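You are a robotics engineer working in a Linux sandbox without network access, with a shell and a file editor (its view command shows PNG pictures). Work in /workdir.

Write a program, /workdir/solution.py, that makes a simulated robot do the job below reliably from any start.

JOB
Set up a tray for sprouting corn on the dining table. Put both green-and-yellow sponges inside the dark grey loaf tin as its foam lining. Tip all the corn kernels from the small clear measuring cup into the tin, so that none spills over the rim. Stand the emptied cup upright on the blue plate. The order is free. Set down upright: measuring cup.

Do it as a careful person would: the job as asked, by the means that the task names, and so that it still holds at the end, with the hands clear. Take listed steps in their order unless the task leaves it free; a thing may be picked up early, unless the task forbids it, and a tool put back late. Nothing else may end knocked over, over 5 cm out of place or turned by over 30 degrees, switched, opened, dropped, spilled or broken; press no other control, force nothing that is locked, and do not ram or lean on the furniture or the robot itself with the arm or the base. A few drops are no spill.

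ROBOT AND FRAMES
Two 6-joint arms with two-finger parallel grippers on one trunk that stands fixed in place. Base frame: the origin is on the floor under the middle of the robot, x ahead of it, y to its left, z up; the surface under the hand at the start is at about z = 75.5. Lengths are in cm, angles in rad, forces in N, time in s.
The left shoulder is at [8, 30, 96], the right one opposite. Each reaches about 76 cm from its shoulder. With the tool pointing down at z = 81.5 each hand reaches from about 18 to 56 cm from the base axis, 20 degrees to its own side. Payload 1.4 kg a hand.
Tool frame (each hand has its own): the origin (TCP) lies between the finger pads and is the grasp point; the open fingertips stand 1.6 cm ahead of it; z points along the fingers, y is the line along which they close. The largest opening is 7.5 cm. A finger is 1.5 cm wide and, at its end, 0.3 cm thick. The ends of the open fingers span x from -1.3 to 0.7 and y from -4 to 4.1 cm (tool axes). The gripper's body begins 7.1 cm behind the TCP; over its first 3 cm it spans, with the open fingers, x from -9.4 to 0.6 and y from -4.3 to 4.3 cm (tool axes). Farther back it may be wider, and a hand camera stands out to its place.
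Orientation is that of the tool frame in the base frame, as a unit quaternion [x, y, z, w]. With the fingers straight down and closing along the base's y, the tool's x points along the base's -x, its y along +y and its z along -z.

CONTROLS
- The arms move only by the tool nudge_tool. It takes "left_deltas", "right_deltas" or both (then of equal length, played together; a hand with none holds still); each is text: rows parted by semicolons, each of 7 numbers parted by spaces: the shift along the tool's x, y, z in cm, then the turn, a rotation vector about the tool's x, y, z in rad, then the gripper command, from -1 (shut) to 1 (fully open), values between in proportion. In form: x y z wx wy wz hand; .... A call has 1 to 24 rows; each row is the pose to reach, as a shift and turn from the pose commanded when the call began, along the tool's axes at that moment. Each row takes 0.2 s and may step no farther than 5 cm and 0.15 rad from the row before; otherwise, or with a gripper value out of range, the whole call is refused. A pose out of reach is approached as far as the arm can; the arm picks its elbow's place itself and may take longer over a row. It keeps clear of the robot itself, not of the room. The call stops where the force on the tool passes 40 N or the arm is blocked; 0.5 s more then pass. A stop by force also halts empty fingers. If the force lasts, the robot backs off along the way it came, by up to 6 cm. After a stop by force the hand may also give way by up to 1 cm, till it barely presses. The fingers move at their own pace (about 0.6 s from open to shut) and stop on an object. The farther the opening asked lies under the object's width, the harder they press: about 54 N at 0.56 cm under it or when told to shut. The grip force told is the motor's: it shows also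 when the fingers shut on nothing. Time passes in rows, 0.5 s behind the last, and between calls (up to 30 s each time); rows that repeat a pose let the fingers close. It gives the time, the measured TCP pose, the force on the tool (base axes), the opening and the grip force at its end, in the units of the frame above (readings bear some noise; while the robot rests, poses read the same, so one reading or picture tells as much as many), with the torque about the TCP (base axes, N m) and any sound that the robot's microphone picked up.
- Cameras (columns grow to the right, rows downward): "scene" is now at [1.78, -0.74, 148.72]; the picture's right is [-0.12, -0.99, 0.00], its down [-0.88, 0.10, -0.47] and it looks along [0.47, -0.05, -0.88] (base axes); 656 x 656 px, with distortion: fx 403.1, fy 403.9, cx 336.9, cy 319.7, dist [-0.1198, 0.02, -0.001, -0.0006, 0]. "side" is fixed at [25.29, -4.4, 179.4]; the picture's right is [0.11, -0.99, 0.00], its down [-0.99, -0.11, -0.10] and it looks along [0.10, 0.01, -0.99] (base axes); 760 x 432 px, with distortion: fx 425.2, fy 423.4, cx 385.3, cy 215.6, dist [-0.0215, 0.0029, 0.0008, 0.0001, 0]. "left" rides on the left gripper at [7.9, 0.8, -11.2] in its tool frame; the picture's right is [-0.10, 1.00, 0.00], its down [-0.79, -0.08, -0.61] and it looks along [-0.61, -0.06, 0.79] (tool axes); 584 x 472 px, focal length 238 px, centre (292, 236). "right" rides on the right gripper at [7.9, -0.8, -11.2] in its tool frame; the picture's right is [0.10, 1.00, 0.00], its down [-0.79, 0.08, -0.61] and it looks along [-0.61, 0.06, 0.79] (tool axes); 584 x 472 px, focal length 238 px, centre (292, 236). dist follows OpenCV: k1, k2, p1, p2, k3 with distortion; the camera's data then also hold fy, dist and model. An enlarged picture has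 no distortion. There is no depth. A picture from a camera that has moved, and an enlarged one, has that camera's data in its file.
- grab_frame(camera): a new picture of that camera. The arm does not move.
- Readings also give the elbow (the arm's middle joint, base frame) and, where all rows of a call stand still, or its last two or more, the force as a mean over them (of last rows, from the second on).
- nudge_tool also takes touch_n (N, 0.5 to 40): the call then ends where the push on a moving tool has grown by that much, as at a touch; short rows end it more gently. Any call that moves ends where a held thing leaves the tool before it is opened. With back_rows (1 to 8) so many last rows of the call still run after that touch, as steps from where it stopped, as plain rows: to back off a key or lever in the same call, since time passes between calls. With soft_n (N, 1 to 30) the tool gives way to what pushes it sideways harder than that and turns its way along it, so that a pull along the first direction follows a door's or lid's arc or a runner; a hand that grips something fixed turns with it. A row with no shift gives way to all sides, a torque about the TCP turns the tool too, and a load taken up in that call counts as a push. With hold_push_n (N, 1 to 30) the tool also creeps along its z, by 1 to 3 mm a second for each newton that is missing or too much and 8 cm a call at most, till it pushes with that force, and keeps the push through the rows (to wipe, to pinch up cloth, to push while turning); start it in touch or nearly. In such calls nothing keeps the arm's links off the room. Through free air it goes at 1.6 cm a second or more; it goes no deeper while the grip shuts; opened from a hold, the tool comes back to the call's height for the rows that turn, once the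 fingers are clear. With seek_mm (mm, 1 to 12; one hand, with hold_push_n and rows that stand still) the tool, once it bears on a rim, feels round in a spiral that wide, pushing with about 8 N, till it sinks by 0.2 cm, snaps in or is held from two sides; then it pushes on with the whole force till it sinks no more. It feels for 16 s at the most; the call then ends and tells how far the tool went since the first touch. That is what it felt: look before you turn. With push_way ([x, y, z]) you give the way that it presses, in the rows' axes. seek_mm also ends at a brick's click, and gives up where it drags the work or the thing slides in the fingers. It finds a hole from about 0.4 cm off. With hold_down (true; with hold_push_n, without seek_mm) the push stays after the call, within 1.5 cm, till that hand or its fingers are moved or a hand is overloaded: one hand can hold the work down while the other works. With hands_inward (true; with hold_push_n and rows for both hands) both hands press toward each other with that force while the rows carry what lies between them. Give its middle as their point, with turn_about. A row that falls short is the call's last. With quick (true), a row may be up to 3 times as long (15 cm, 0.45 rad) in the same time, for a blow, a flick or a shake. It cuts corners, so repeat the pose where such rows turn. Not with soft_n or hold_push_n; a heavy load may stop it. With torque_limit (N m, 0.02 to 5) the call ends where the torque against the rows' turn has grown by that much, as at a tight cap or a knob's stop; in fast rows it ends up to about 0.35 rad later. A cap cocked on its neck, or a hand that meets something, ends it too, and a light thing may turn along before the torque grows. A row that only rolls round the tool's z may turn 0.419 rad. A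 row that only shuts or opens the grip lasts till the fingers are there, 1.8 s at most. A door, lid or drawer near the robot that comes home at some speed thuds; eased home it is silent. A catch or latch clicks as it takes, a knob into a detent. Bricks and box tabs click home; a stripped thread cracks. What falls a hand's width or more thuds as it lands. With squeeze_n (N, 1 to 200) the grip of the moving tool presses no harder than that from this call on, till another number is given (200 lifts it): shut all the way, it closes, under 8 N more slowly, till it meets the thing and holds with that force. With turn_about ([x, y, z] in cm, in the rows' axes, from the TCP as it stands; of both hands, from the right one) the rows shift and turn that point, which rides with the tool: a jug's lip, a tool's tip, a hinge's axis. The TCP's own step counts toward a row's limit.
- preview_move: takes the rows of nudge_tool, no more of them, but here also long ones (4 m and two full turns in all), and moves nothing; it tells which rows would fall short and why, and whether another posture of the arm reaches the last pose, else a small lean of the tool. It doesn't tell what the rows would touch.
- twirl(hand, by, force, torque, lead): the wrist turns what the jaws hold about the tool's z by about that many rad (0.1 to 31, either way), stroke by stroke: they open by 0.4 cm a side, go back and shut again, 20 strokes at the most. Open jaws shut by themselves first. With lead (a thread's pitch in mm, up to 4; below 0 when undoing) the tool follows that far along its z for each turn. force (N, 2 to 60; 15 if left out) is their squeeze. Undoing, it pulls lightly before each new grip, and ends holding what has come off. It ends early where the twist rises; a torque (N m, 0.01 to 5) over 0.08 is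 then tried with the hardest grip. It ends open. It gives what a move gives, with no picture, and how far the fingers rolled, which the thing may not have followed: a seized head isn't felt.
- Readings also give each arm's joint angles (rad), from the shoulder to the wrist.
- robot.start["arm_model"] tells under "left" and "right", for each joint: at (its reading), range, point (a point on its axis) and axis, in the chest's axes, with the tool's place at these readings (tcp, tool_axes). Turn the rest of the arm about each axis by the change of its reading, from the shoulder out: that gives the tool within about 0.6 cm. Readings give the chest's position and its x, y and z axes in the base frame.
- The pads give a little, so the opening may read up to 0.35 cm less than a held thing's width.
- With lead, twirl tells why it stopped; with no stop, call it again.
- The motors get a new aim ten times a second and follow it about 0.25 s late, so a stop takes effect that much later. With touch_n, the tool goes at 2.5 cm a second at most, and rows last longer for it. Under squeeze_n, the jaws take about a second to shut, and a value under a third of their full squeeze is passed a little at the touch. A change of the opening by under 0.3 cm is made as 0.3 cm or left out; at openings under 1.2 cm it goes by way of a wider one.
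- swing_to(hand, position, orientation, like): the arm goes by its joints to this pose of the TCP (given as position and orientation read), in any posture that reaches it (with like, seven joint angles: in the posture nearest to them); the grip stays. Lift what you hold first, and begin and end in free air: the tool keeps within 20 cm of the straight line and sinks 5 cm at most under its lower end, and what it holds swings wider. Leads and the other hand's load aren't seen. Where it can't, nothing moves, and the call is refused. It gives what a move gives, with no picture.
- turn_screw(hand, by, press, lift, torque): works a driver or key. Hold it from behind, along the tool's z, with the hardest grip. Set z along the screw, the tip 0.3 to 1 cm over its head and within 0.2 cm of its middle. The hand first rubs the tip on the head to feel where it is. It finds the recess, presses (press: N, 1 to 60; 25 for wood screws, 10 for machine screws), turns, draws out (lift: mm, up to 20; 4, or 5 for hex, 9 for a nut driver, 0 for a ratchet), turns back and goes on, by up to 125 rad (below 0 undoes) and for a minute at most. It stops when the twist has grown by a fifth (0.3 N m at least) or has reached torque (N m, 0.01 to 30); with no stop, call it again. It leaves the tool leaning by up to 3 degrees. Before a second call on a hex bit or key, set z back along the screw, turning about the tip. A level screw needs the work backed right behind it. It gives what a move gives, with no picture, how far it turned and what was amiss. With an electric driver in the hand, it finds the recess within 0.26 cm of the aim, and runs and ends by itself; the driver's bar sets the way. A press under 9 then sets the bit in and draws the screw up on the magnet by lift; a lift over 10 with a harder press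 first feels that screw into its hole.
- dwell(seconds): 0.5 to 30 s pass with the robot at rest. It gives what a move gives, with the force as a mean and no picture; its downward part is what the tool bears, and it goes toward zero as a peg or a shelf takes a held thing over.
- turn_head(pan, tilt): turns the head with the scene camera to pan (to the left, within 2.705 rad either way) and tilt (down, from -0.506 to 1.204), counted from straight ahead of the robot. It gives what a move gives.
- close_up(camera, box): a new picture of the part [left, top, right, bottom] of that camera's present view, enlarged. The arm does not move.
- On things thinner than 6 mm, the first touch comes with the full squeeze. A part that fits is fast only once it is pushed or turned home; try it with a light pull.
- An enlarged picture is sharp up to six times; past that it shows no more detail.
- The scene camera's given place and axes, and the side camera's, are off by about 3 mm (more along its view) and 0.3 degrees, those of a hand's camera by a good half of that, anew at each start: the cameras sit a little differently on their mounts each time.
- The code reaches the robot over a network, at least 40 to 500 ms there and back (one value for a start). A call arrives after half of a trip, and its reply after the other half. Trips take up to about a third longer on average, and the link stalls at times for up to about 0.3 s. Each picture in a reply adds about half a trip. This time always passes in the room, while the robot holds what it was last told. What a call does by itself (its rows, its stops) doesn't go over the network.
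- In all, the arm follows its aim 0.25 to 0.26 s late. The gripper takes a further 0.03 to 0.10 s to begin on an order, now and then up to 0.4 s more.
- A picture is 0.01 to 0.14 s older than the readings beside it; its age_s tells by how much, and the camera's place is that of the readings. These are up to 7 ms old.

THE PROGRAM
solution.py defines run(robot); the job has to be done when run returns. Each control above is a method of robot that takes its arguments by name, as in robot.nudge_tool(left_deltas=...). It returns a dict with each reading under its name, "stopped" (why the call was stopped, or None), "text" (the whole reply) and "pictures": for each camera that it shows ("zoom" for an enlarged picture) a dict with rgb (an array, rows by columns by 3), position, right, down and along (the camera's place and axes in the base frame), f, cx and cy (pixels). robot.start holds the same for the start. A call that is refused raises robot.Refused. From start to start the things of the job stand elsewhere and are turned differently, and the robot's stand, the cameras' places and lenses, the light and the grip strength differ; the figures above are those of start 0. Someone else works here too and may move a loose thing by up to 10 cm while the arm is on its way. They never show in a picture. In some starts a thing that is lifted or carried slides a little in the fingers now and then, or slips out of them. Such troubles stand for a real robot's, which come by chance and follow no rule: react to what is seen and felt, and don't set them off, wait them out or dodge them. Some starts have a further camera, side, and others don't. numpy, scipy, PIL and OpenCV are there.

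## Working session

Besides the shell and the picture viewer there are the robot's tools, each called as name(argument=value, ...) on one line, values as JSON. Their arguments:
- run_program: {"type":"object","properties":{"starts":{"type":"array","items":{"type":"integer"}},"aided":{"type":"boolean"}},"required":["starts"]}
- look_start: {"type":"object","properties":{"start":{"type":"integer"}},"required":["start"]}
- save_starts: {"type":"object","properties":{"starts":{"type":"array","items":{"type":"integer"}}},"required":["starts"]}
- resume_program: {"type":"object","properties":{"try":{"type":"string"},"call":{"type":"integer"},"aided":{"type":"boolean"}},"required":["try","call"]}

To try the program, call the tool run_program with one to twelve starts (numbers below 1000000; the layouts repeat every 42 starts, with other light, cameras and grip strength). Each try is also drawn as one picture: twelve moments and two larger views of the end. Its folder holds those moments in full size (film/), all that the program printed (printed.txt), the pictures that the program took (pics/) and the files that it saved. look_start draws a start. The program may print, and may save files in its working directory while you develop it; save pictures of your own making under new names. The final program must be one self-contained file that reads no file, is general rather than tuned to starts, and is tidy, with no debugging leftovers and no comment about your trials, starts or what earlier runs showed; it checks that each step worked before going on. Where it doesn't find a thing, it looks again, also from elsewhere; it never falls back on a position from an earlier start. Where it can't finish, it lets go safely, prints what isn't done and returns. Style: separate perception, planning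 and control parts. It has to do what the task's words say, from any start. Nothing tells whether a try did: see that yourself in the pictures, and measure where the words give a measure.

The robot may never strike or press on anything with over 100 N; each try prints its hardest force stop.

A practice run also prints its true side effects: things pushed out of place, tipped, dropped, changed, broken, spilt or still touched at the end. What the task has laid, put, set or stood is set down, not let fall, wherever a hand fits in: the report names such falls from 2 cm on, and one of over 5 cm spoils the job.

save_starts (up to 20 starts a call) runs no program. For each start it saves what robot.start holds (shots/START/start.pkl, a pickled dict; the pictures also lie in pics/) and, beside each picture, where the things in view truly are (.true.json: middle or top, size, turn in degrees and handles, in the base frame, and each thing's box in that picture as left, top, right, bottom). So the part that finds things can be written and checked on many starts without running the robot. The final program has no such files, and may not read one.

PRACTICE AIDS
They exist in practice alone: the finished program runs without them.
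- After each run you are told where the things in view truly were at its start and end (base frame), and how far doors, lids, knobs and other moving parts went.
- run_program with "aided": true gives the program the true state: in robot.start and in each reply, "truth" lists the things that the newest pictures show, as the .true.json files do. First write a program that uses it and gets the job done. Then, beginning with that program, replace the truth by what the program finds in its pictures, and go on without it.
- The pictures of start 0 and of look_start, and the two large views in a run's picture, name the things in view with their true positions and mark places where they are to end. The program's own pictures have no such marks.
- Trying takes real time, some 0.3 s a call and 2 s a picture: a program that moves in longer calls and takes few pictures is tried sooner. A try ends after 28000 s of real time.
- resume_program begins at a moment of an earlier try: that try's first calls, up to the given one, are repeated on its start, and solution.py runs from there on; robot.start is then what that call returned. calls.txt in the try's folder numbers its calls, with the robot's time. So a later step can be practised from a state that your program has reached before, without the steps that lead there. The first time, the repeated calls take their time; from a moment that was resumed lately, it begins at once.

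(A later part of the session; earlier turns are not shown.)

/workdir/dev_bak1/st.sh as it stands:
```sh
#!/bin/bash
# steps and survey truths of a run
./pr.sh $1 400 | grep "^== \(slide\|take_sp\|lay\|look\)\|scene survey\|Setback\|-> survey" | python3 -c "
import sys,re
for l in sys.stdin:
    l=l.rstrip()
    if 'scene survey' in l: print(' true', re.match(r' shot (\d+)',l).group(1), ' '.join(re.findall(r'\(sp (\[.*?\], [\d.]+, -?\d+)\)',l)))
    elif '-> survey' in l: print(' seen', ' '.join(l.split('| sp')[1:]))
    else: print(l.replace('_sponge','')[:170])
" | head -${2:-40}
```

```bash
cd /workdir/dev; sed -n 1,290p s2_see.py
```

```text
# ======================================================================================
# Perception
# ======================================================================================

def rounded_outline(half, radius, z):
    """Points round a level rectangle with rounded corners."""
    points = []
    for k, corner in enumerate(((1, 1), (-1, 1), (-1, -1), (1, -1))):
        centre = np.r_[np.multiply(corner, np.subtract(half[:2], radius)), z]
        points.append(centre + radius * heading((k + np.linspace(0, 1, 5)) * np.pi / 2))
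    sides = [np.linspace(arc[-1], after[0], 12)[1:-1] for arc, after in zip(points, points[1:] + points[:1])]
    return np.concatenate(points + sides)


def circle(radius, z):
    return radius * heading(np.arange(40) * np.pi / 20) + z * UP


def solid(*outlines):
    return np.concatenate(outlines)


def block(xs, ys, zs):
    return np.stack(grid(xs, ys, zs), -1).astype(float)


def grown(mask, cells):
    """A mask grown by so many cells, or shrunk where that is below zero."""
    disc = cv2.getStructuringElement(cv2.MORPH_ELLIPSE, (2 * abs(cells) + 1,) * 2)
    return (cv2.dilate if cells > 0 else cv2.erode)(mask.astype(np.uint8), disc).astype(bool)


def patches(mask, least):
    """The connected parts of a mask that have at least so many cells."""
    labels, count = ndimage.label(mask)
    return [labels == k for k in range(1, count + 1) if (labels == k).sum() >= least]


def filled(mask):
    """The convex hull of a mask."""
    hull = np.zeros(mask.shape, np.uint8)
    if mask.any():
        cv2.fillConvexPoly(hull, cv2.convexHull(np.argwhere(mask)[:, ::-1].astype(np.int32)), 1)
    return hull.astype(bool)


SPONGE_PAD = solid(rounded_outline(SPONGE - 0.05, 0.8, 1.1), rounded_outline(SPONGE - 0.15, 0.8, SPONGE[2]))
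SPONGE_FOAM = solid(rounded_outline(SPONGE - 0.05, 0.8, 1.1), rounded_outline(SPONGE, 0.8, 0.9),
                    rounded_outline(SPONGE, 0.8, -1.3), rounded_outline(SPONGE - 0.25, 0.8, -SPONGE[2]))
SPONGE_BODY = solid(SPONGE_PAD, SPONGE_FOAM)
TIN_OPENING = rounded_outline(TIN_MOUTH, 1.3, TIN_HEIGHT)
TIN_BODY = solid(rounded_outline(TIN_RIM - 0.1, 2.0, TIN_HEIGHT - 0.1), rounded_outline(TIN_RIM - 0.05, 2.0, TIN_HEIGHT - 0.45),
                 rounded_outline(TIN_BED + 0.1, 1.4, 0.1))
CUP_BODY = solid(circle(CUP_MOUTH - 0.1, CUP_HEIGHT), circle(CUP_FOOT, 0.0))
PLATE_BODY = solid(circle(PLATE_RADIUS, PLATE_HEIGHT - 0.1), circle(PLATE_RADIUS - 0.1, PLATE_HEIGHT - 0.4),
                   circle(PLATE_WELL + 0.7, 0.0))

# A thing's look: convex solids in its own frame, each with the colour cue that steps up at its outline.
SPONGE_LOOKS = [((SPONGE_PAD, "green"), (SPONGE_BODY, "foam")),
                ((SPONGE_FOAM * [1, 1, -1], "yellow"), (SPONGE_BODY * [1, 1, -1], "foam"))]
TIN_LOOK = ((TIN_BODY, "grey"),)
CUP_LOOK = ((CUP_BODY, "grey"),)
NEAR_CUP_LOOK = ((CUP_BODY, "any"),)
HELD_CUP_LOOK = NEAR_CUP_LOOK + ((circle(CUP_MOUTH - 0.1, CUP_HEIGHT), "any"), (circle(CUP_FOOT - 0.15, 0.3), "any"))
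PLATE_LOOK = ((PLATE_BODY, "cool"),)

# How a sponge may rest, and how much better than the flat stance each has to fit.
SPONGE_TILTS = [(np.eye(3), 0.0), (rot(X, np.pi / 2), 0.04), (rot(Y, np.pi / 2), 0.04),
                (rot(Y, deg(25)), 0.1), (rot(Y, deg(50)), 0.1), (rot(X, deg(35)), 0.1)]

SCATTER = np.random.default_rng(0).normal(size=(2000, 6)) * [1.3, 1.3, 0.8, 0.5, 0.5, 1.0]
PLAN = np.stack(np.meshgrid(np.arange(10.0, 111.0), np.arange(-85.0, 86.0), [TABLE], indexing="ij"), -1)[:, :, 0]


class View:
    """A picture without lens distortion and colour cast, with its camera's place and its colour cues."""

    def __init__(self, picture, gains=(1.0, 1.0, 1.0)):
        self.frame = Pose(np.asarray(picture["position"], float),
                          np.stack([picture["right"], picture["down"], picture["along"]], 1).astype(float))
        self.focal = np.array([picture["f"], picture.get("fy") or picture["f"]], float)
        self.centre = np.array([picture["cx"], picture["cy"]], float) - 0.5
        rgb = np.asarray(picture["rgb"], np.uint8)
        if picture.get("dist") is not None:
            lens = np.array([[self.focal[0], 0, self.centre[0]], [0, self.focal[1], self.centre[1]], [0, 0, 1]])
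            rgb = cv2.undistort(rgb, lens, np.asarray(picture["dist"], float))
        self.rgb = (cv2.GaussianBlur(rgb.astype(np.float32), (0, 0), 0.8) + 3.0) * np.float32(gains)
        self.shape = rgb.shape[:2]
        self.hidden = np.zeros(self.shape, bool)
        r, g, b = np.moveaxis(np.log(self.rgb), -1, 0)
        self.light, self.red, self.blue, self.foam = (r + g + b) / 3, r - g, b - r, 2 * g - r - b
        green, foam = np.clip((g - np.maximum(r, b) + 0.05) / 0.3, 0, 1), np.clip((self.foam - 0.05) / 0.45, 0, 1)
        self.cues = {"green": green, "foam": foam, "yellow": np.minimum(foam, 1.0 - green),
                     "cool": self.blue / 0.6,
                     "grey": -np.abs(self.blue - 0.1) / 0.5,
                     "any": np.stack([self.light / 0.6, self.blue / 0.5, self.foam / 0.5], -1)}

    def gains_for(self, grey_points):
        """Colour gains that make the given points grey."""
        colours = self.sample(self.rgb, grey_points[self.sees(grey_points)])
        return 1.0 / np.median(colours / colours.mean(-1, keepdims=True), 0) if len(colours) else np.ones(3)

    def hide_gripper(self, tool, opening):
        """Mark the pixels of a hand camera that its own hand covers."""
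        parts = [block([-9.4, 0.7], [-4.8, 4.8], [-8.6, -5.8]), block([-4.4, -1.4], [-3.0, 3.0], [-12.0, -8.0])]
        for side in (-1, 1):
            parts.append(solid(block([-1.0, 0.6], side * (opening / 2 + np.array([0.0, 0.3])), [1.7]),
                               block([-9.4, 0.6], side * (opening / 2 + np.array([0.2, 2.7])), [-7.0, -4.5])))
        self.hidden |= grown(np.logical_or.reduce([self.silhouette(tool.outer(part)) for part in parts]), 3)

    def hide_spheres(self, centres, radii):
        mask = np.zeros(self.shape, np.uint8)
        for pixel, depth, radius in zip(self.project(centres), self.depth(centres), radii):
            if depth > 2 * radius:
                cv2.circle(mask, tuple(int(u) for u in pixel), int(radius * self.focal[0] / depth), 1, -1)
        self.hidden |= mask.astype(bool)

    def project(self, points):
        local = self.frame.inner(points)
        return local[..., :2] / np.maximum(local[..., 2:], 0.5) * self.focal + self.centre

    def depth(self, points):
        return self.frame.inner(points)[..., 2]

    def sees(self, points):
        pixels = self.project(points)
        return ((pixels >= 0) & (pixels <= np.array(self.shape[::-1]) - 1)).all(-1) & (self.depth(points) > 1.0)

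    @staticmethod
    def at_pixels(image, pixels, outside=np.nan):
        flat = pixels.reshape(-1, 2).astype(np.float32)
        padded = np.resize(flat, (len(flat) // 512 + 1, 512, 2))
        values = cv2.remap(image.astype(np.float32, copy=False), padded, None, cv2.INTER_LINEAR,
                           borderMode=cv2.BORDER_CONSTANT, borderValue=(outside,) * 3)
        return values.reshape((-1,) + image.shape[2:])[:len(flat)].reshape(pixels.shape[:-1] + image.shape[2:])

    def sample(self, image, points):
        return self.at_pixels(image, self.project(points), 0.0)

    def lifted(self, pose, height):
        """A pose moved toward the camera, so that it lies higher but shows in the same place."""
        ray = self.frame.at - pose.at
        return pose.moved(height * ray / ray[2])

    def from_above(self, mask, height):
        """The cells of the table's plan whose point at this height lies in a mask."""
        return self.sample(mask & ~self.hidden, PLAN + height * UP) > 0.5

    def silhouette(self, points):
        mask = np.zeros(self.shape, np.uint8)
        points = points[self.depth(points) > 0.5]
        if len(points):
            cv2.fillConvexPoly(mask, cv2.convexHull((self.project(points) * 8).astype(np.int32)), 1, shift=3)
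        return mask.astype(bool)

    def outline(self, pose, model, count=80):
        """Points of a convex model along its outline in the picture, and their outward pixel normals."""
        model = model[self.depth(pose.outer(model)) > 1.0]
        if len(model) < 3:
            return np.zeros((0, 3)), np.zeros((0, 2))
        pixels = self.project(pose.outer(model))
        ring = cv2.convexHull(pixels.astype(np.float32), returnPoints=False)[:, 0]
        ring = np.r_[ring, ring[0]]
        run = np.r_[0, np.cumsum(np.linalg.norm(np.diff(model[ring], axis=0), axis=1))]
        stops = (np.arange(count) + 0.5) / count * run[-1]
        points = np.stack([np.interp(stops, run, values) for values in model[ring].T], -1)
        edges = np.diff(pixels[ring], axis=0)[np.searchsorted(run, stops) - 1]
        return points, unit(edges[:, ::-1] * [1, -1])


@dataclass
class Fit:
    pose: Pose
    support: float = 0.0      # the share of the outline in sight that the picture bears out
    in_sight: float = 0.0     # the share of the outline that is in sight

    @property
    def quality(self):
        return self.support * np.sqrt(self.in_sight)


class Fitter:
    """Fits a thing's outlines to a view. Its six values are a shift and a turn about the origin of `frame`."""

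    def __init__(self, view, look, hidden=False):
        self.view = view
        shown = np.where(view.hidden | hidden, np.nan, 1.0).astype(np.float32)[..., None]
        self.parts = [(model, shown * np.atleast_3d(view.cues[cue])) for model, cue in look]

    def step(self, cue, pixels, offsets):
        """How much a cue rises from outside to inside; of several channels, how much they change."""
        change = self.view.at_pixels(cue, pixels - offsets) - self.view.at_pixels(cue, pixels + offsets)
        return change[..., 0] if change.shape[-1] == 1 else np.tanh(1.3 * np.linalg.norm(change, axis=-1))

    def contrast(self, poses, around, width):
        """How well each pose's outlines, taken as they are at the pose `around`, part inside from outside."""
        total = np.zeros(len(poses))
        for model, cue in self.parts:
            points, normals = self.view.outline(around, model, 40)
            offsets = normals * (width * self.view.focal[0] / self.view.depth(around.outer(points)))[:, None]
            steps = self.step(cue, self.view.project(poses.outer(points)), offsets)
            total += np.nan_to_num(np.clip(steps, -0.5, 1.0), nan=0.3).sum(-1)
        return total / (40 * len(self.parts))

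    def edges(self, pose, reach):
        """Outline points in sight, their normals, the edge pixels found within `reach` cm, and the edges' strength."""
        found = []
        for model, cue in self.parts:
            points, normals = self.view.outline(pose, model)
            pixels = self.view.project(pose.outer(points))
            spans = np.maximum(reach * self.view.focal[0] / self.view.depth(pose.outer(points)), 2.5)
            shares = np.linspace(-1, 1, 25)
            probes = pixels[:, None] + (spans[:, None] * shares)[..., None] * normals[:, None]
            steps = sum(self.step(cue, probes, offset * normals[:, None]) for offset in (1.0, 2.5)) / 2
            best = (np.nan_to_num(steps) * (1 - 0.3 * shares ** 2)).argmax(1)
            rows = np.flatnonzero(np.isfinite(steps[:, 8:17]).all(1))
            found.append((points[rows], normals[rows], probes[rows, best[rows]], np.nan_to_num(steps[rows, best[rows]])))
        return [np.concatenate(values) for values in zip(*found)]

    def refine(self, place, values):
        """From the given values on, draw the outlines onto the edges near them. `place` turns values into poses."""
        for reach in (0.7, 0.45, 0.3, 0.3):
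            points, normals, pixels, strength = self.edges(place(values), reach)
            if len(points) < 6:
                return Fit(place(values)), values
            noise = np.hypot(1.0, 0.07 * self.view.focal[0] / self.view.depth(place(values).outer(points)))
            for _ in range(3):
                poses = place(values + 0.01 * np.r_[np.zeros((1, 6)), np.eye(6)])
                misses = ((self.view.project(poses.outer(points)) - pixels) * normals).sum(-1) / noise
                slopes = (misses[1:] - misses[0]) / 0.01
                weights = 0.15 * np.clip(strength / 0.4, 0, 1) ** 2 / (1 + (misses[0] * 0.2 / reach) ** 2) ** 2
                values = values - np.linalg.solve((slopes * weights) @ slopes.T + np.eye(6), slopes @ (weights * misses[0]) + values)
        support = ((strength > 0.2) & (np.abs(misses[0]) < 1.5)).mean()
        return Fit(place(values), support, len(points) / (80 * len(self.parts))), values

    def fit(self, guess, spread, frame=None, starts=1):
        """The best pose near a guess; `spread` tells how far each of the six values is likely to be off."""
        frame = Pose(guess.at) if frame is None else frame

        def place(values):
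            change = values * spread
            return frame @ Pose(change[..., :3], Rotation.from_rotvec(change[..., 3:]).as_matrix()) @ frame.inv() @ guess

        def scores(tried, around, width):
            return self.contrast(place(tried), place(around), width) - 0.008 * (tried ** 2).sum(1)

        scatter = SCATTER * (np.asarray(spread) > 0)
        coarse, fits = scores(scatter, np.zeros(6), 0.7), []
        for _ in range(starts):
            values = scatter[coarse.argmax()]
            coarse[np.linalg.norm(scatter - values, axis=1) < 1.3] = -np.inf
            nearby = values + 0.3 * scatter[:500]
            fits.append(self.refine(place, nearby[scores(nearby, values, 0.3).argmax()]))
        fits.append(self.refine(place, np.zeros(6)))
        return max(fits, key=lambda item: item[0].support * item[0].in_sight ** 0.25 - 0.01 * item[1] @ item[1])[0]

    def search(self, cells, stances, spread=(0.6, 0.6, 0, 0, 0, 0.1), frame=None):
        """Fits to each patch of plan cells, best first. `stances` are the thing's poses over a cell."""
        fits = []
        for patch in patches(cells, 4):
            spots = PLAN[patch]
            scores = np.array([self.contrast(stance.moved(spots), stance.moved(spots.mean(0)), 0.9) for stance in stances])
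            k, spot = np.unravel_index(scores.argmax(), scores.shape)
            if scores[k, spot] > 0.35:
                fits.append(self.fit(stances[k].moved(spots[spot]), spread, frame))
        return sorted(fits, key=lambda fit: -fit.quality)


def turned(yaws, height=0.0, tilt=np.eye(3)):
    return [Pose(height * UP, rot(Z, yaw) @ tilt) for yaw in yaws]


def best_fit(fits, least):
    return max((fit for fit in fits if fit.quality > least), key=lambda fit: fit.quality, default=None)


def core(cells):
    """The middle part of the wide patches among plan cells, whatever lies within them."""
    return grown(ndimage.binary_fill_holes(cells), -3)


def find_plate(view):
    cells = core(view.from_above(view.blue > 0.25, PLATE_HEIGHT))
    fit = best_fit(Fitter(view, PLATE_LOOK).search(cells, turned([0.0])), 0.6)
    return fit and fit.pose


def find_tin(view):
    cells = core(view.from_above((view.blue > -0.5) & (view.blue < 0.35) | (view.foam > 0.5), TIN_HEIGHT - 1.0))
    fit = best_fit(Fitter(view, TIN_LOOK).search(cells, turned(np.arange(24) * np.pi / 24)), 0.68)
```

```bash
cd /workdir/dev; sed -n 291,560p s2_see.py; cat d_aid.py
```

```text
    return fit and fit.pose


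def tin_walls(view, tin):
    """Pixels where the tin's rim or outside may hide a sponge."""
    walls = view.silhouette(tin.outer(TIN_BODY)) & ~grown(view.silhouette(tin.outer(TIN_OPENING)), -1)
    return walls & (view.foam < 0.3)


def foam_cells(view, height, hidden=False):
    return grown(view.from_above((view.foam > 0.5) & (view.red < 0.4) & ~np.asarray(hidden), height), 2)


def find_sponge(view, tin, region, hidden):
    """The pose of the sponge that shows best over a region of the plan, or None. Its z axis faces the camera."""
    fitters, found = [Fitter(view, look, hidden) for look in SPONGE_LOOKS], [(0.4, None)]
    for tilt, toll in SPONGE_TILTS:
        height = half_height(tilt)
        cells = foam_cells(view, height, hidden) & region
        if found[-1][0] > 0.85 - toll or not cells.any():
            break
        stances = turned(np.arange(24 if toll else 12) * np.pi / 12, height, tilt)
        stances = [s for s in stances if s.moved(PLAN[cells].mean(0)).inner(view.frame.at)[2] > -5.0]
        for fitter in fitters:
            for fit in fitter.search(cells, stances):
                inside = tin is not None and World(tin).in_tin(fit.pose)
                if inside or np.abs(tilt[2]).max() < 1.0 - 1e-6:
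                    floor = TIN_FLOOR if inside else 0.0
                    fit = fitter.fit(view.lifted(fit.pose, floor), [0.5, 0.5, 0.3, 0.12, 0.12, 0.1])
                found.append((fit.quality - toll, fit.pose))
        found.sort(key=lambda item: item[0])
    return found[-1][1]


def find_sponges(view, tin, region, known=()):
    """The known sponges and those that show over a region of the plan, two at most."""
    hidden = np.zeros(view.shape, bool) if tin is None else tin_walls(view, tin)
    while len(known) < 2:
        for sponge in known:
            hidden |= grown(view.silhouette(sponge.outer(SPONGE_BODY)), 1)
        sponge = find_sponge(view, tin, region, hidden)
        if sponge is None or any(np.linalg.norm(sponge.at - other.at) < 3.0 for other in known):
            break
        known += (sponge,)
    return known


def cup_candidates(view, tin, plate):
    """Poses of things that look like the upright cup, on the table or on the plate, best first."""
    hidden = np.zeros(view.shape, bool) if tin is None else view.silhouette(tin.outer(TIN_BODY))
    cells = view.from_above((view.cues["grey"] > -1.2) & (view.foam < 0.45) & ~grown(hidden, 2), CUP_HEIGHT / 2)
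    fits = Fitter(view, CUP_LOOK).search(grown(grown(cells, -1), 1), turned([0.0]))
    cups = [fit.pose for fit in fits if fit.quality > 0.55]
    return [view.lifted(cup, PLATE_FLOOR) if plate is not None and World(plate=plate).on_plate(cup) else cup for cup in cups]


def corn_area(view, cup):
    """How many square cm of corn show in the cup on the blue plate."""
    inside = view.silhouette(cup.outer(solid(circle(CUP_FOOT, 0.2), circle(CUP_FOOT, 2.5))))
    return (inside & (view.blue < -0.15)).sum() * (view.depth(cup.at) / view.focal[0]) ** 2


def find_top(view, things):
    """The plan cells of the table's top: all that lies between the things and the smooth wood round them."""
    slope = np.hypot(*np.gradient(cv2.GaussianBlur(view.light, (0, 0), 1.2)))
    rough, light = view.sample(cv2.blur(slope, (5, 5)), PLAN), view.sample(view.light, PLAN)
    near = grown(things, 8) & ~grown(things, 3)
    wood = view.from_above(view.blue < -0.5, 0.0) & (np.abs(light - np.median(light[near])) < 0.5)
    wood &= rough < 2.5 * np.quantile(rough[near], 0.3)
    parts = [patch for patch in patches(grown(wood, -1), 30) if (patch & near).any() or patch.sum() > 250]
    return filled(np.logical_or.reduce([things] + [grown(patch, 2) for patch in parts]))


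def find_clutter(view, known, top):
    """How high other things stand on each plan cell: a pale wooden stand, and what is narrow and not brown."""
    plain = np.median(view.sample(view.light, PLAN[top]))
    wood = (view.light > plain + 0.7) & (view.foam > 0.0) & (view.blue < -0.3) & (view.red < 0.4) & ~known
    heights = np.zeros(top.shape)
    stands = patches(grown(grown(view.from_above(wood, STAND_HEIGHT) & grown(top, -3), -3), 3), 200)
    if stands:
        centre, radius = cv2.minEnclosingCircle(PLAN[max(stands, key=np.sum)][:, :2].astype(np.float32))
        heights[np.linalg.norm(PLAN[..., :2] - centre, axis=-1) < radius] = STAND_HEIGHT
    cloth = grown(grown((view.red > 0.6) & (view.light > plain + 0.6), -1), 6)
    unknown = known | cloth | view.hidden | ~view.silhouette(PLAN[grown(top, -3) & ~grown(top, -5)])
    width = int(9.0 * view.focal[0] / np.median(view.depth(PLAN[top])))
    odd = cv2.morphologyEx(np.where(unknown, 2.0, view.blue), cv2.MORPH_TOPHAT, np.ones((width, width))) > 0.25
    odd &= (view.blue > -0.75) & (view.foam < 0.08)
    if heights.any():
        stand = view.silhouette(PLAN[grown(heights > 0, -1)] + STAND_HEIGHT * UP)
        odd |= stand & ((view.light < plain + 0.5) | (view.blue > np.median(view.blue[stand]) + 0.25))
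    odd = np.logical_or.reduce([odd & ~unknown] + [filled(patch) for patch in patches(grown(grown(odd & ~unknown, -1), 3), 80)])
    levels = heights[..., None] + np.arange(0.5, 10.0)
    tall = np.cumprod(view.sample(odd, PLAN[:, :, None] + levels[..., None] * UP) > 0.5, -1).sum(-1)
    return np.minimum(heights + np.where(tall > 3, tall, 0), 10.0)


def map_table(view, world):
    """The world with its fields of the table's top and of the clutter on it."""
    bodies = [(world.tin, TIN_BODY), (world.plate, PLATE_BODY), (world.cup, CUP_BODY)] + [(s, SPONGE_BODY) for s in world.sponges]
    known = grown(np.logical_or.reduce([view.silhouette(pose.outer(body)) for pose, body in bodies if pose is not None]), 3)
    top = find_top(view, world.things_distance(PLAN + UP) < 1.0)
    solids = find_clutter(view, known, top)[..., None] > np.arange(20.0)
    solids[0, 0, 0] = True
    return replace(world, top=Field(ndimage.distance_transform_edt(top), PLAN[0, 0, :2]),
                   clutter=Field(ndimage.distance_transform_edt(~solids) - 0.3, PLAN[0, 0]))


@dataclass
class Sighting:
    """A thing as a hand camera shows it. The hand is not quite where it is read, so the thing seems shifted and tilted."""
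    known: Pose
    seen: Pose
    tool: Pose

    @property
    def tilt(self):
        return Rotation.from_rotvec(np.cross(UP, self.seen.axes @ self.known.axes.T @ UP)).as_matrix()

    @property
    def upright(self):
        """The thing's pose without the seeming tilt."""
        return Pose(self.tool.at + (self.seen.at - self.tool.at) @ self.tilt, self.tilt.T @ self.seen.axes)

    @property
    def moved(self):
        turn = Rotation.from_matrix(self.upright.axes @ self.known.axes.T).magnitude()
        return np.linalg.norm((self.upright.at - self.known.at)[:2]) > 4.0 or turn > deg(18)

    def seen_from(self, tool):
        """How the thing is to seem once the hand has gone on to another pose."""
        return Pose(tool.at + self.tilt @ (self.upright.at - tool.at), self.seen.axes)

    def corrected(self, tools):
        """The readings at which the hand truly has the poses that were planned for the known thing."""
        goals = self.upright @ self.known.inv() @ tools
        return Pose(goals.at, self.tilt @ goals.axes)


class Eyes:
    """Takes the pictures: surveys with the head camera, and looks from close by with the hand cameras."""
    HAND_ERROR = np.array([1.4, 1.4, 0.8, 0.05, 0.05, 0.1])
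    ROUND = np.array([1, 1, 1, 1, 1, 0])
    SPONGE_SLIP = np.array([0.7, 0.0, 0.5, 0.0, 0.1, 0.0])
    CUP_SLIP = np.array([0.6, 0.15, 0.6, 0.03, 0.1, 0.03])

    def __init__(self, robot, arms):
        self.robot, self.arms = robot, arms
        self.head = robot.start["head pan, tilt"]
        greys = {"scene": block(np.arange(4, 14), np.arange(-18, 19, 2), [BOARD[0][2] + BOARD[1][2]])}
        greys.update({arm.side: arm.tool.outer(block([0.5], np.arange(-2, 2.1, 0.25), np.arange(-8.4, -6.7, 0.2))) for arm in arms})
        self.gains = {camera: View(self.grab(camera)).gains_for(points) for camera, points in greys.items()}

    def grab(self, camera):
        return self.robot.grab_frame(camera=camera)["pictures"][camera]

    def head_view(self, picture=None):
        view = View(picture or self.grab("scene"), self.gains["scene"])
        view.hidden |= view.silhouette(block(*np.stack([BOARD[0] - BOARD[1], BOARD[0] + BOARD[1]], -1)))
        for arm in self.arms:
            view.hide_spheres(*arm.chain.body(arm.q, arm.opening))
        return view

    def close_view(self, view, point, size=210):
        corner = np.clip(view.project(point) - size / 2, 0, np.array(view.shape[::-1]) - size).astype(int)
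        reply = self.robot.close_up(camera="scene", box=[*corner.tolist(), *(corner + size).tolist()])
        return self.head_view(reply["pictures"]["zoom"])

    def hand_view(self, arm):
        view = View(self.grab(arm.side), self.gains[arm.side])
        view.hide_gripper(arm.tool, arm.opening)
        return view

    # ---- from afar ----

    def add_missing(self, world, view):
        """The world with the things that it lacks and a head view shows."""
        tin, plate, cup, corn = world.tin or find_tin(view), world.plate or find_plate(view), world.cup, world.corn
        for candidate in cup_candidates(view, tin, plate)[:3] if cup is None else ():
            close = self.close_view(view, candidate.at + CUP_HEIGHT / 2 * UP)
            fit = Fitter(close, NEAR_CUP_LOOK).fit(candidate, [0.3, 0.3, 0, 0, 0, 0])
            if fit.quality > (0.5 if plate and World(plate=plate).on_plate(fit.pose) else 0.76):
                cup, corn = fit.pose, corn_area(close, fit.pose) > 0.1
                break
        sponges = world.sponges
        for cells in sorted(patches(foam_cells(view, SPONGE[2]), 25), key=np.sum, reverse=True)[:3]:
            if len(sponges) < 2:
                sponges = find_sponges(self.close_view(view, PLAN[cells].mean(0) + 2.0 * UP, 150), tin, grown(cells, 2), sponges)
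        return replace(world, tin=tin, plate=plate, cup=cup, corn=corn, sponges=sponges)

    def survey(self):
        """All things on the table. Where some are not found, the head looks from other angles too."""
        view = self.head_view()
        world = self.add_missing(World(), view)
        pan, tilt = self.head
        if world.missing():
            for turn, nod in ((0.4, -0.3), (-0.4, -0.3)):
                if world.missing():
                    self.robot.turn_head(pan=pan + turn, tilt=tilt + nod)
                    world = self.add_missing(world, self.head_view())
            self.robot.turn_head(pan=pan, tilt=tilt)
        return map_table(view, world) if world.tin is not None else world

    def sponges_round(self, arm, world):
        """The known sponges and those in a hand camera's sight, placed by their position relative to the tin."""
        view = self.hand_view(arm)
        fit = Fitter(view, TIN_LOOK).fit(world.tin, self.HAND_ERROR, Pose(arm.tool.at))
        if fit.support < 0.5:
            return world.sponges
        view.frame = world.tin @ fit.pose.inv() @ view.frame
        return find_sponges(view, world.tin, world.top(PLAN) > 0, world.sponges)

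    # ---- from close by ----

    def sight(self, arm, looks, known, last, spread):
        """A sighting of a thing near where it is known or was last seen to be, or None."""
        view = self.hand_view(arm)
        guess, spread = (known, spread) if last is None else (last.seen_from(arm.tool), 0.45 * spread)
        fit = best_fit([Fitter(view, look).fit(guess, spread, Pose(arm.tool.at), 5) for look in looks], 0.3)
        return Sighting(known, fit.pose, arm.tool) if fit and fit.support > 0.55 else None

    def sponge(self, arm, known, last=None):
        facing = [1, 1, np.sign(known.inner(arm.tool.outer(HAND_CAMERA[None])[0])[2])]
        looks = [[(model * facing, cue) for model, cue in look] for look in SPONGE_LOOKS]
        return self.sight(arm, looks, known, last, self.HAND_ERROR)

    def cup(self, arm, known, last=None):
        return self.sight(arm, [NEAR_CUP_LOOK], known, last, self.HAND_ERROR * self.ROUND)

    def past_load(self, arm, load, look, known, last, turns, spread):
        """A sighting of a large thing past the points of what the hand holds, also where it has been moved; or None."""
        view = self.hand_view(arm)
        fitter, frame = Fitter(view, look, grown(view.silhouette(arm.tool.outer(load)), 8)), Pose(arm.tool.at)
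        near = fitter.fit(known, spread, frame, 5) if last is None else fitter.fit(last.seen_from(arm.tool), 0.45 * spread, frame, 5)
        cells = np.linalg.norm(PLAN - known.at, axis=-1) < 13.0
        far = [fit for fit in fitter.search(cells, turned(known.yaw + np.asarray(turns)), spread, frame) if fit.support > near.support + 0.1]
        fit = best_fit(far or [near], 0.25)
        return Sighting(known, fit.pose, arm.tool) if fit and fit.support > 0.5 else None

    def tin(self, arm, load, known, last=None):
        return self.past_load(arm, load, TIN_LOOK, known, last, deg(np.arange(-42, 43, 6)), self.HAND_ERROR)

    def plate(self, arm, load, known, last=None):
        return self.past_load(arm, load, PLATE_LOOK, known, last, [0.0], self.HAND_ERROR * self.ROUND)

    def held_sponge(self, arm, held):
        """The pose in the hand of a held sponge, or None. Only the strip between the fingers keeps its shape."""
        view = self.hand_view(arm)
        aside = ~view.silhouette((arm.tool @ held).outer(block([-7, 8], [-1.3, 1.3], [-4, 3])))
        fits = [Fitter(view, look, aside).fit(arm.tool @ held, self.SPONGE_SLIP, arm.tool, 3) for look in SPONGE_LOOKS]
        fit = best_fit(fits, 0.2)
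        return fit and arm.tool.inv() @ fit.pose

    def sponge_in_hand(self, arm, held):
        view = self.hand_view(arm)
        return view.cues["foam"][view.silhouette((arm.tool @ held).outer(SPONGE_BODY)) & ~view.hidden].mean() > 0.7

    def held_cup(self, arm, held):
        """The pose in the hand of the held cup, or None."""
        fit = best_fit([Fitter(self.hand_view(arm), HELD_CUP_LOOK).fit(arm.tool @ held, self.CUP_SLIP, arm.tool, 8)], 0.4)
        return fit and arm.tool.inv() @ fit.pose


import pickle, traceback, sys, time as _time
np.set_printoptions(precision=2, suppress=True, linewidth=200)
LOG = []
def t_things(r):
    t = r.get('truth') or []
    return t if isinstance(t, list) else t['things']
def t_yaw(t):
    c = np.array(t['corners'])[:, :2]
    e = sorted([c[(i+1) % 4]-c[i] for i in range(4)], key=lambda v: -np.linalg.norm(v))
    return np.arctan2(e[0][1], e[0][0])
def t_brief(th):
    return [(t['name'], t['centre'], t.get('tilt', t.get('top_z')), round(np.degrees(t_yaw(t))) if 'corners' in t else t.get('yaw')) for t in th if t['name'] in ('sponge', 'loaf tin', 'measuring beaker', 'side plate')]
def pk(p): return None if p is None else (p.at, p.axes)
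def show(p):
    if p is None: return 'None'
    if isinstance(p, Sighting): return f'seen {show(p.seen)} upright {p.upright.at} shift {p.upright.at - p.known.at} moved {p.moved}'
    if isinstance(p, Pose): return f'{p.at} yaw{np.degrees(p.yaw):.0f} up{p.axes[:, 2]}'
    if isinstance(p, World): return f'tin {show(p.tin)} | plate {show(p.plate)} | cup {show(p.cup)} corn {p.corn} | ' + ' | '.join('sp ' + show(s) for s in p.sponges)
    if isinstance(p, tuple): return '(' + ', '.join(show(x) for x in p) + ')'
    if isinstance(p, Slide): return f'Slide above={p.from_above} from {p.tools.at[2]} to {p.tools.at[-1]} end {show(p.end)}'
    return str(p)[:60]
TAG = ['start', {}]
STORY = []
OUT = open('log.txt', 'w')
_print0 = print
def print(*a, **k):
    if a and isinstance(a[0], str) and a[0].startswith(('Setback', 'Not done', '== ')): STORY.append(a[0].replace('== ', '').replace('_sponge', '').replace('Setback:', '!!'))
    _print0(*a, file=OUT)
class Spy:
    def __init__(self, robot): self.r = robot; self.arms = []; self.eyes = None
    def __getattr__(self, name):
        f = getattr(self.r, name)
        if name in ('grab_frame', 'close_up'):
            def g(**k):
                r = f(**k)
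                cam, pic = next(iter(r['pictures'].items())) if len(r['pictures']) == 1 else (('zoom', r['pictures']['zoom']) if name == 'close_up' else (k['camera'], r['pictures'][k['camera']]))
                pic = dict(pic); pic['jpg'] = cv2.imencode('.png', pic.pop('rgb'))[1].tobytes()
                LOG.append(dict(tag=TAG[0], args=TAG[1], cam=cam, pic=pic, truth=t_things(r), gains=getattr(self.eyes, 'gains', None),
                                arms={a.side: dict(tool=pk(a.tool), q=a.q, opening=a.opening) for a in self.arms}))
                print('  shot', len(LOG)-1, cam, TAG[0], t_brief(t_things(r)) if cam != 'zoom' else '')
                return r
            return g
        return f
def wrap_method(cls, name, tag=False):
    f0 = getattr(cls, name)
    def f(self, *a, **k):
        if tag: TAG[:] = [name, [pk(x) if isinstance(x, Pose) else (pk(x.known), pk(x.seen), pk(x.tool)) if isinstance(x, Sighting) else x if isinstance(x, np.ndarray) else None for x in a]]
        t0 = _time.process_time()
        if not tag: print(f'== {name}', show(tuple(x for x in a if isinstance(x, (Pose, Slide)))))
        r = f0(self, *a, **k)
        if tag: print(f'   -> {name} ({_time.process_time()-t0:.1f}s)', show(r))
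        return r
    setattr(cls, name, f)
for _n in ('survey', 'sponges_round', 'sponge', 'cup', 'tin', 'plate', 'held_sponge', 'held_cup', 'sponge_in_hand'): wrap_method(Eyes, _n, True)
for _n in ('look_round_tin', 'let_go', 'topple_sponge', 'release_sponge', 'slide_sponge', 'take_sponge', 'lay_sponge', 'take_cup', 'pour', 'stand_cup'): wrap_method(Job, _n)
_best_fit0 = best_fit
def best_fit(fits, least):
    fits = list(fits)
    if fits and TAG[0] != 'survey': print('     fits', [(round(float(f.support), 2), round(float(f.in_sight), 2)) for f in fits][:4])
    return _best_fit0(fits, least)
_play0 = Arm._play
def _play(self, poses, **o):
    try: _play0(self, poses, **o)
    finally:
        d = difference(self.tool, self.aim)
        print(f' t{self.now:.1f} {self.side} n{len(poses)} at{self.tool.at} off{d[:3]} {np.degrees(d[3:]).round(1)} F{self.force} w{self.opening} gf{self.gf} room{self.chain.joints(self.aim)[1]:.2f}')
Arm._play = _play
_read0 = Arm.read
def _read(self, r):
    _read0(self, r); self.now = r['time']; self.gf = r[self.side+'_gripper_force']; self.force = np.array(r[self.side+'_ft_force'])
    if r.get('stopped') or 'sound' in r.get('text', '') or 'reach' in r.get('text', ''):
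        print('   TEXT', ' / '.join(l for l in r['text'].split('\n') if not l.startswith(('left_', 'right_', 'chest', 'head', 'time', 'truth')))[:300])
Arm.read = _read
_einit0 = Eyes.__init__
def _einit(self, robot, arms):
    robot.arms = arms; robot.eyes = self; _einit0(self, robot, arms)
Eyes.__init__ = _einit
_run0 = run
def run(robot):
    try: _run0(Spy(robot))
    except Exception as e: traceback.print_exc(file=OUT); STORY.append('CRASH ' + repr(e))
    finally:
        pickle.dump(LOG, open('log.pkl', 'wb'))
        OUT.close(); _print0(' '.join(w for i, w in enumerate(STORY) if STORY[max(i-2, 0):i].count(w) == 0 or w == 'slide'))
```

```bash
cd /workdir/dev; cat pr.sh st.sh; ls /workdir/ | head -30; ls /workdir/tries 2>/dev/null | tail -25; grep -r -h -B2 -A2 "left the tool" /workdir/*/02[5-7]*/log.txt | cut -c1-260 | head -40
```

```text
#!/bin/bash
d=$(ls -d /workdir/runs/$1* | awk '{print length, $0}' | sort -n | head -1 | cut -d' ' -f2)
f=$d/log.txt; [ -f $f ] || f=$d/printed.txt
cat $f | grep -v '^$' | sed "s/'//g; s/measuring beaker/cup/; s/loaf tin/tin/; s/side plate/plate/; s/sponge,/sp/g; s/  */ /g; s/\[ /[/g; s/ \]/]/g; s/ up\[0. 0. 1.\]//g" | cut -c1-${2:-230}
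#!/bin/bash
# steps and survey truths of a run
./pr.sh $1 400 | grep "^== \(slide\|take_sp\|lay\|look\|topple\)\|scene survey\|Setback\|-> survey" | python3 -c "
import sys,re
for l in sys.stdin:
    l=l.rstrip()
    if 'scene survey' in l: print(' true', re.match(r' shot (\d+)',l).group(1), ' '.join(re.findall(r'\(sp (\[.*?\], [\d.]+, -?\d+)\)',l)))
    elif '-> survey' in l: print(' seen', ' '.join(l.split('| sp')[1:]))
    else: print(l.replace('_sponge','')[:170])
" | head -${2:-40}
__pycache__
dev
dev_bak1
pics
runs
shots
solution.py
start0
     fits [(0.91, 0.67), (0.81, 0.7)]
   -> sponge (0.1s) seen [45.35  4.96 77.58] yaw139 up[-0.05  0.05  1.  ] upright [45.29  5.02 77.57] shift [-0.75 -0.69  0.47] moved False
   TEXT left joints allow a turn about the tool's z of: [1.92, -2.269] / stopped in row 1 (left hand): the held thing left the tool; the commanded pose is now the measured one
 t27.3 left n1 at[45.24  5.   78.88] off[0. 0. 0.] [0. 0. 0.] F[0.8 0.8 0.1] w4.91 gf5.3 room0.97
Setback: the left arm was stopped: stopped in row 1 (left hand): the held thing left the tool; the commanded pose is now the measured one.
== let_go ()
Traceback (most recent call last):
--
  File "solution.py", line 1438, in _play
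    raise Setback(f"the {self.side} arm was stopped: {reply['stopped']}")
<run_path>.Setback: the left arm was stopped: stopped in row 1 (left hand): the held thing left the tool; the commanded pose is now the measured one

During handling of the above exception, another exception occurred:
--
     fits [(0.87, 0.62), (0.76, 0.7)]
   -> sponge (0.1s) seen [58.65 16.89 76.91] yaw55 up[-0.03 -0.    1.  ] upright [58.63 16.89 76.91] shift [ 0.05  0.58 -0.19] moved False
   TEXT left joints allow a turn about the tool's z of: [1.047, -0.698] / stopped in row 1 (left hand): the held thing left the tool; the commanded pose is now the measured one
 t156.1 left n1 at[58.65 16.97 77.88] off[0. 0. 0.] [0. 0. 0.] F[ 0.7 -0.3  0.7] w4.92 gf5.2 room0.53
Setback: the left arm was stopped: stopped in row 1 (left hand): the held thing left the tool; the commanded pose is now the measured one.
== let_go ()
Traceback (most recent call last):
--
  File "solution.py", line 1438, in _play
    raise Setback(f"the {self.side} arm was stopped: {reply['stopped']}")
<run_path>.Setback: the left arm was stopped: stopped in row 1 (left hand): the held thing left the tool; the commanded pose is now the measured one

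During handling of the above exception, another exception occurred:
--
     fits [(0.89, 0.64), (0.73, 0.66)]
   -> sponge (0.1s) seen [53.7  51.21 77.49] yaw-57 up[-0.06 -0.02  1.  ] upright [53.65 51.24 77.45] shift [ 0.97  2.19 -1.58] moved False
   TEXT left joints allow a turn about the tool's z of: [0.524, -0.698] / stops so far: 1, the hardest at 51 N / stopped in row 1 (left hand): the held thing left the tool; the commanded pose is now the measured one
 t132.7 left n1 at[53.31 51.23 78.  ] off[0. 0. 0.] [0. 0. 0.] F[-0.9  0.1  1.1] w4.98 gf6.0 room0.52
Setback: the left arm was stopped: stopped in row 1 (left hand): the held thing left the tool; the commanded pose is now the measured one.
== let_go ()
Traceback (most recent call last):
--
  File "solution.py", line 1438, in _play
    raise Setback(f"the {self.side} arm was stopped: {reply['stopped']}")
<run_path>.Setback: the left arm was stopped: stopped in row 1 (left hand): the held thing left the tool; the commanded pose is now the measured one
```

```bash
cd /workdir/dev; cat t16.py offline.py; cat t13.py | head -30
```

```text
from offline import *
PL=planners()
for s in (map(int,sys.argv[1:]) if len(sys.argv)>1 else range(42)):
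    w=truth_world(things(s)); o=[]
    for n in range(8):
        loose=sorted([p for p in w.sponges if not w.in_tin(p)],key=lambda s:min(p.distance(s.at) for p in PL.values()))
        if not loose: break
        t0=time.time()
        for sp in loose:
            side,plan=sponge_plan(PL,w,sp,0.3+0.5*sum('carry' not in x for x in o))
            if plan is not None: break
        if plan is None: o.append('STUCK'); break
        if isinstance(plan,Slide):
            w.sponges=(plan.end,)+w.without(sp).sponges
            o.append(f"{side[0]} {'drag' if plan.from_above else 'push'} {(plan.end.at-sp.at)[:2].round()} {np.degrees(wrap(plan.end.yaw-sp.yaw)):.0f} ({time.time()-t0:.1f}s)")
        else:
            held=plan.inv()@sp; w=w.without(sp); tool=lining_pose(PL,side,w,held)
            if tool is None: o.append('NO LAY'); break
            end=tool@held; loc=w.tin.inv()@end
            hc=(lambda r:(r[1][:,None]+r[2][side]).min(0))(lining_costs(PL,w)); o.append(f"{side[0]} carry {PL[side].best_grip(w,sp,hc)[0]:.1f}/{hc.min():.1f} tilt{np.degrees(np.arccos(-plan.axes[2,2])):.0f} u{loc.at[0]:.0f} yaw{np.degrees(wrap(loc.yaw,np.pi)):.0f} z{loc.at[2]:.1f} ({time.time()-t0:.1f}s)")
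            w.sponges=w.sponges+(levelled(end,TABLE+2.3),)
    print(s,' | '.join(o),flush=True)
import sys,time,pickle
src=''.join(open(f'/workdir/dev/{n}.py').read() for n in ('s0_head','s1_geom','s2_see','s3_plan'))
exec(compile(src,'all','exec'))
from mont import load
from tab2 import things,spyaw
np.set_printoptions(precision=2,suppress=True,linewidth=200)
def truth_world(th):
    w=World(); sp=[]; cyl=[]
    for t in th:
        c=t['centre']; n=t['name']
        if n=='loaf tin': w.tin=Pose.flat(c[0],c[1],TABLE,deg(t['yaw']))
        elif n=='side plate': w.plate=Pose.flat(c[0],c[1],TABLE)
        elif n=='measuring beaker': w.cup=Pose.flat(c[0],c[1],t['foot_top_z'][0])
        elif n=='sponge': sp.append(Pose.flat(c[0],c[1],c[2],spyaw(t)[0]))
        elif n=='serving turntable': cyl.append((c[0],c[1],13.2,78.3)); tt=np.array(c)
        else:
            cyl.append((c[0],c[1],t['size'][0]/2,t['foot_top_z'][1]))
            if n=='salt shaker': ty=deg(t['yaw'])
    w.sponges=tuple(sp)
    # room frame from the turntable: table edges
    ty={0:deg(-135),1:deg(-90),2:deg(-180)}[0 if -35<tt[1]<0 else 1 if tt[1]>0 else 2]
    fr=Pose.flat(tt[0],tt[1],TABLE,ty+np.pi/2)
    g=fr@Pose.flat(-12,40,0); cyl.append((g.at[0],g.at[1],3.3,84.5))
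    corner=np.array([0,-90,TABLE]); P=np.stack(np.meshgrid(np.arange(120),np.arange(200),np.arange(20),indexing='ij'),-1)+corner
    d=np.min([box_distance(np.stack([np.hypot(P[...,0]-x,P[...,1]-y),P[...,2]-z+20],-1),[r,20]) for x,y,r,z in cyl],0)
    w.clutter=Field(d,corner)
    L=fr.inner(P[:,:,0].astype(float)); w.top=Field(np.minimum(L[...,0]+44,L[...,1]+35),corner[:2])
    return w
def planners():
    m=load(0)['arm_model']; return {s:Planner(Chain(s,m[s],np.array([0,0,96.]))) for s in('left','right')}
def describe(pl,t):
    q,room=pl.chain.joints(t); return f"at{t.at} tilt{np.degrees(np.arccos(-t.axes[2,2])):.0f} room{room:.2f}"
from mont import mont
def tool_of(r,side): return Pose(np.array(r[side+'_position']),Rotation.from_quat(r[side+'_orientation']).as_matrix())
def canvas(v): return np.clip(v.rgb[:,:,::-1],0,255).astype(np.uint8).copy()
def hull_draw(im,v,P,col=(0,255,255)):
    h=cv2.convexHull(np.clip(v.project(P)*16,-1e6,1e6).astype(np.int32)); cv2.polylines(im,[h],True,col,1,cv2.LINE_AA,4)
def mask_draw(im,m,col): im[m&~ndimage.binary_erosion(m)]=col
from offline import *
PL=planners()
for s in range(42):
    w=truth_world(things(s)); t0=time.time()
    w.sponges=tuple(w.tin@Pose.flat(u,0,2.5,np.pi/2) for u in(-4.4,4.4))
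    side=min(PL,key=lambda k:PL[k].distance(w.cup.at)); pl=PL[side]
    c,grip,cup=pl.best_cup_plan(w)
    print(s,side[0],f"{c:.1f}", '' if grip is None else f"p{np.degrees(np.arctan2(grip.axes[0,2],-grip.axes[2,2])):.0f}",end=' | ')
```

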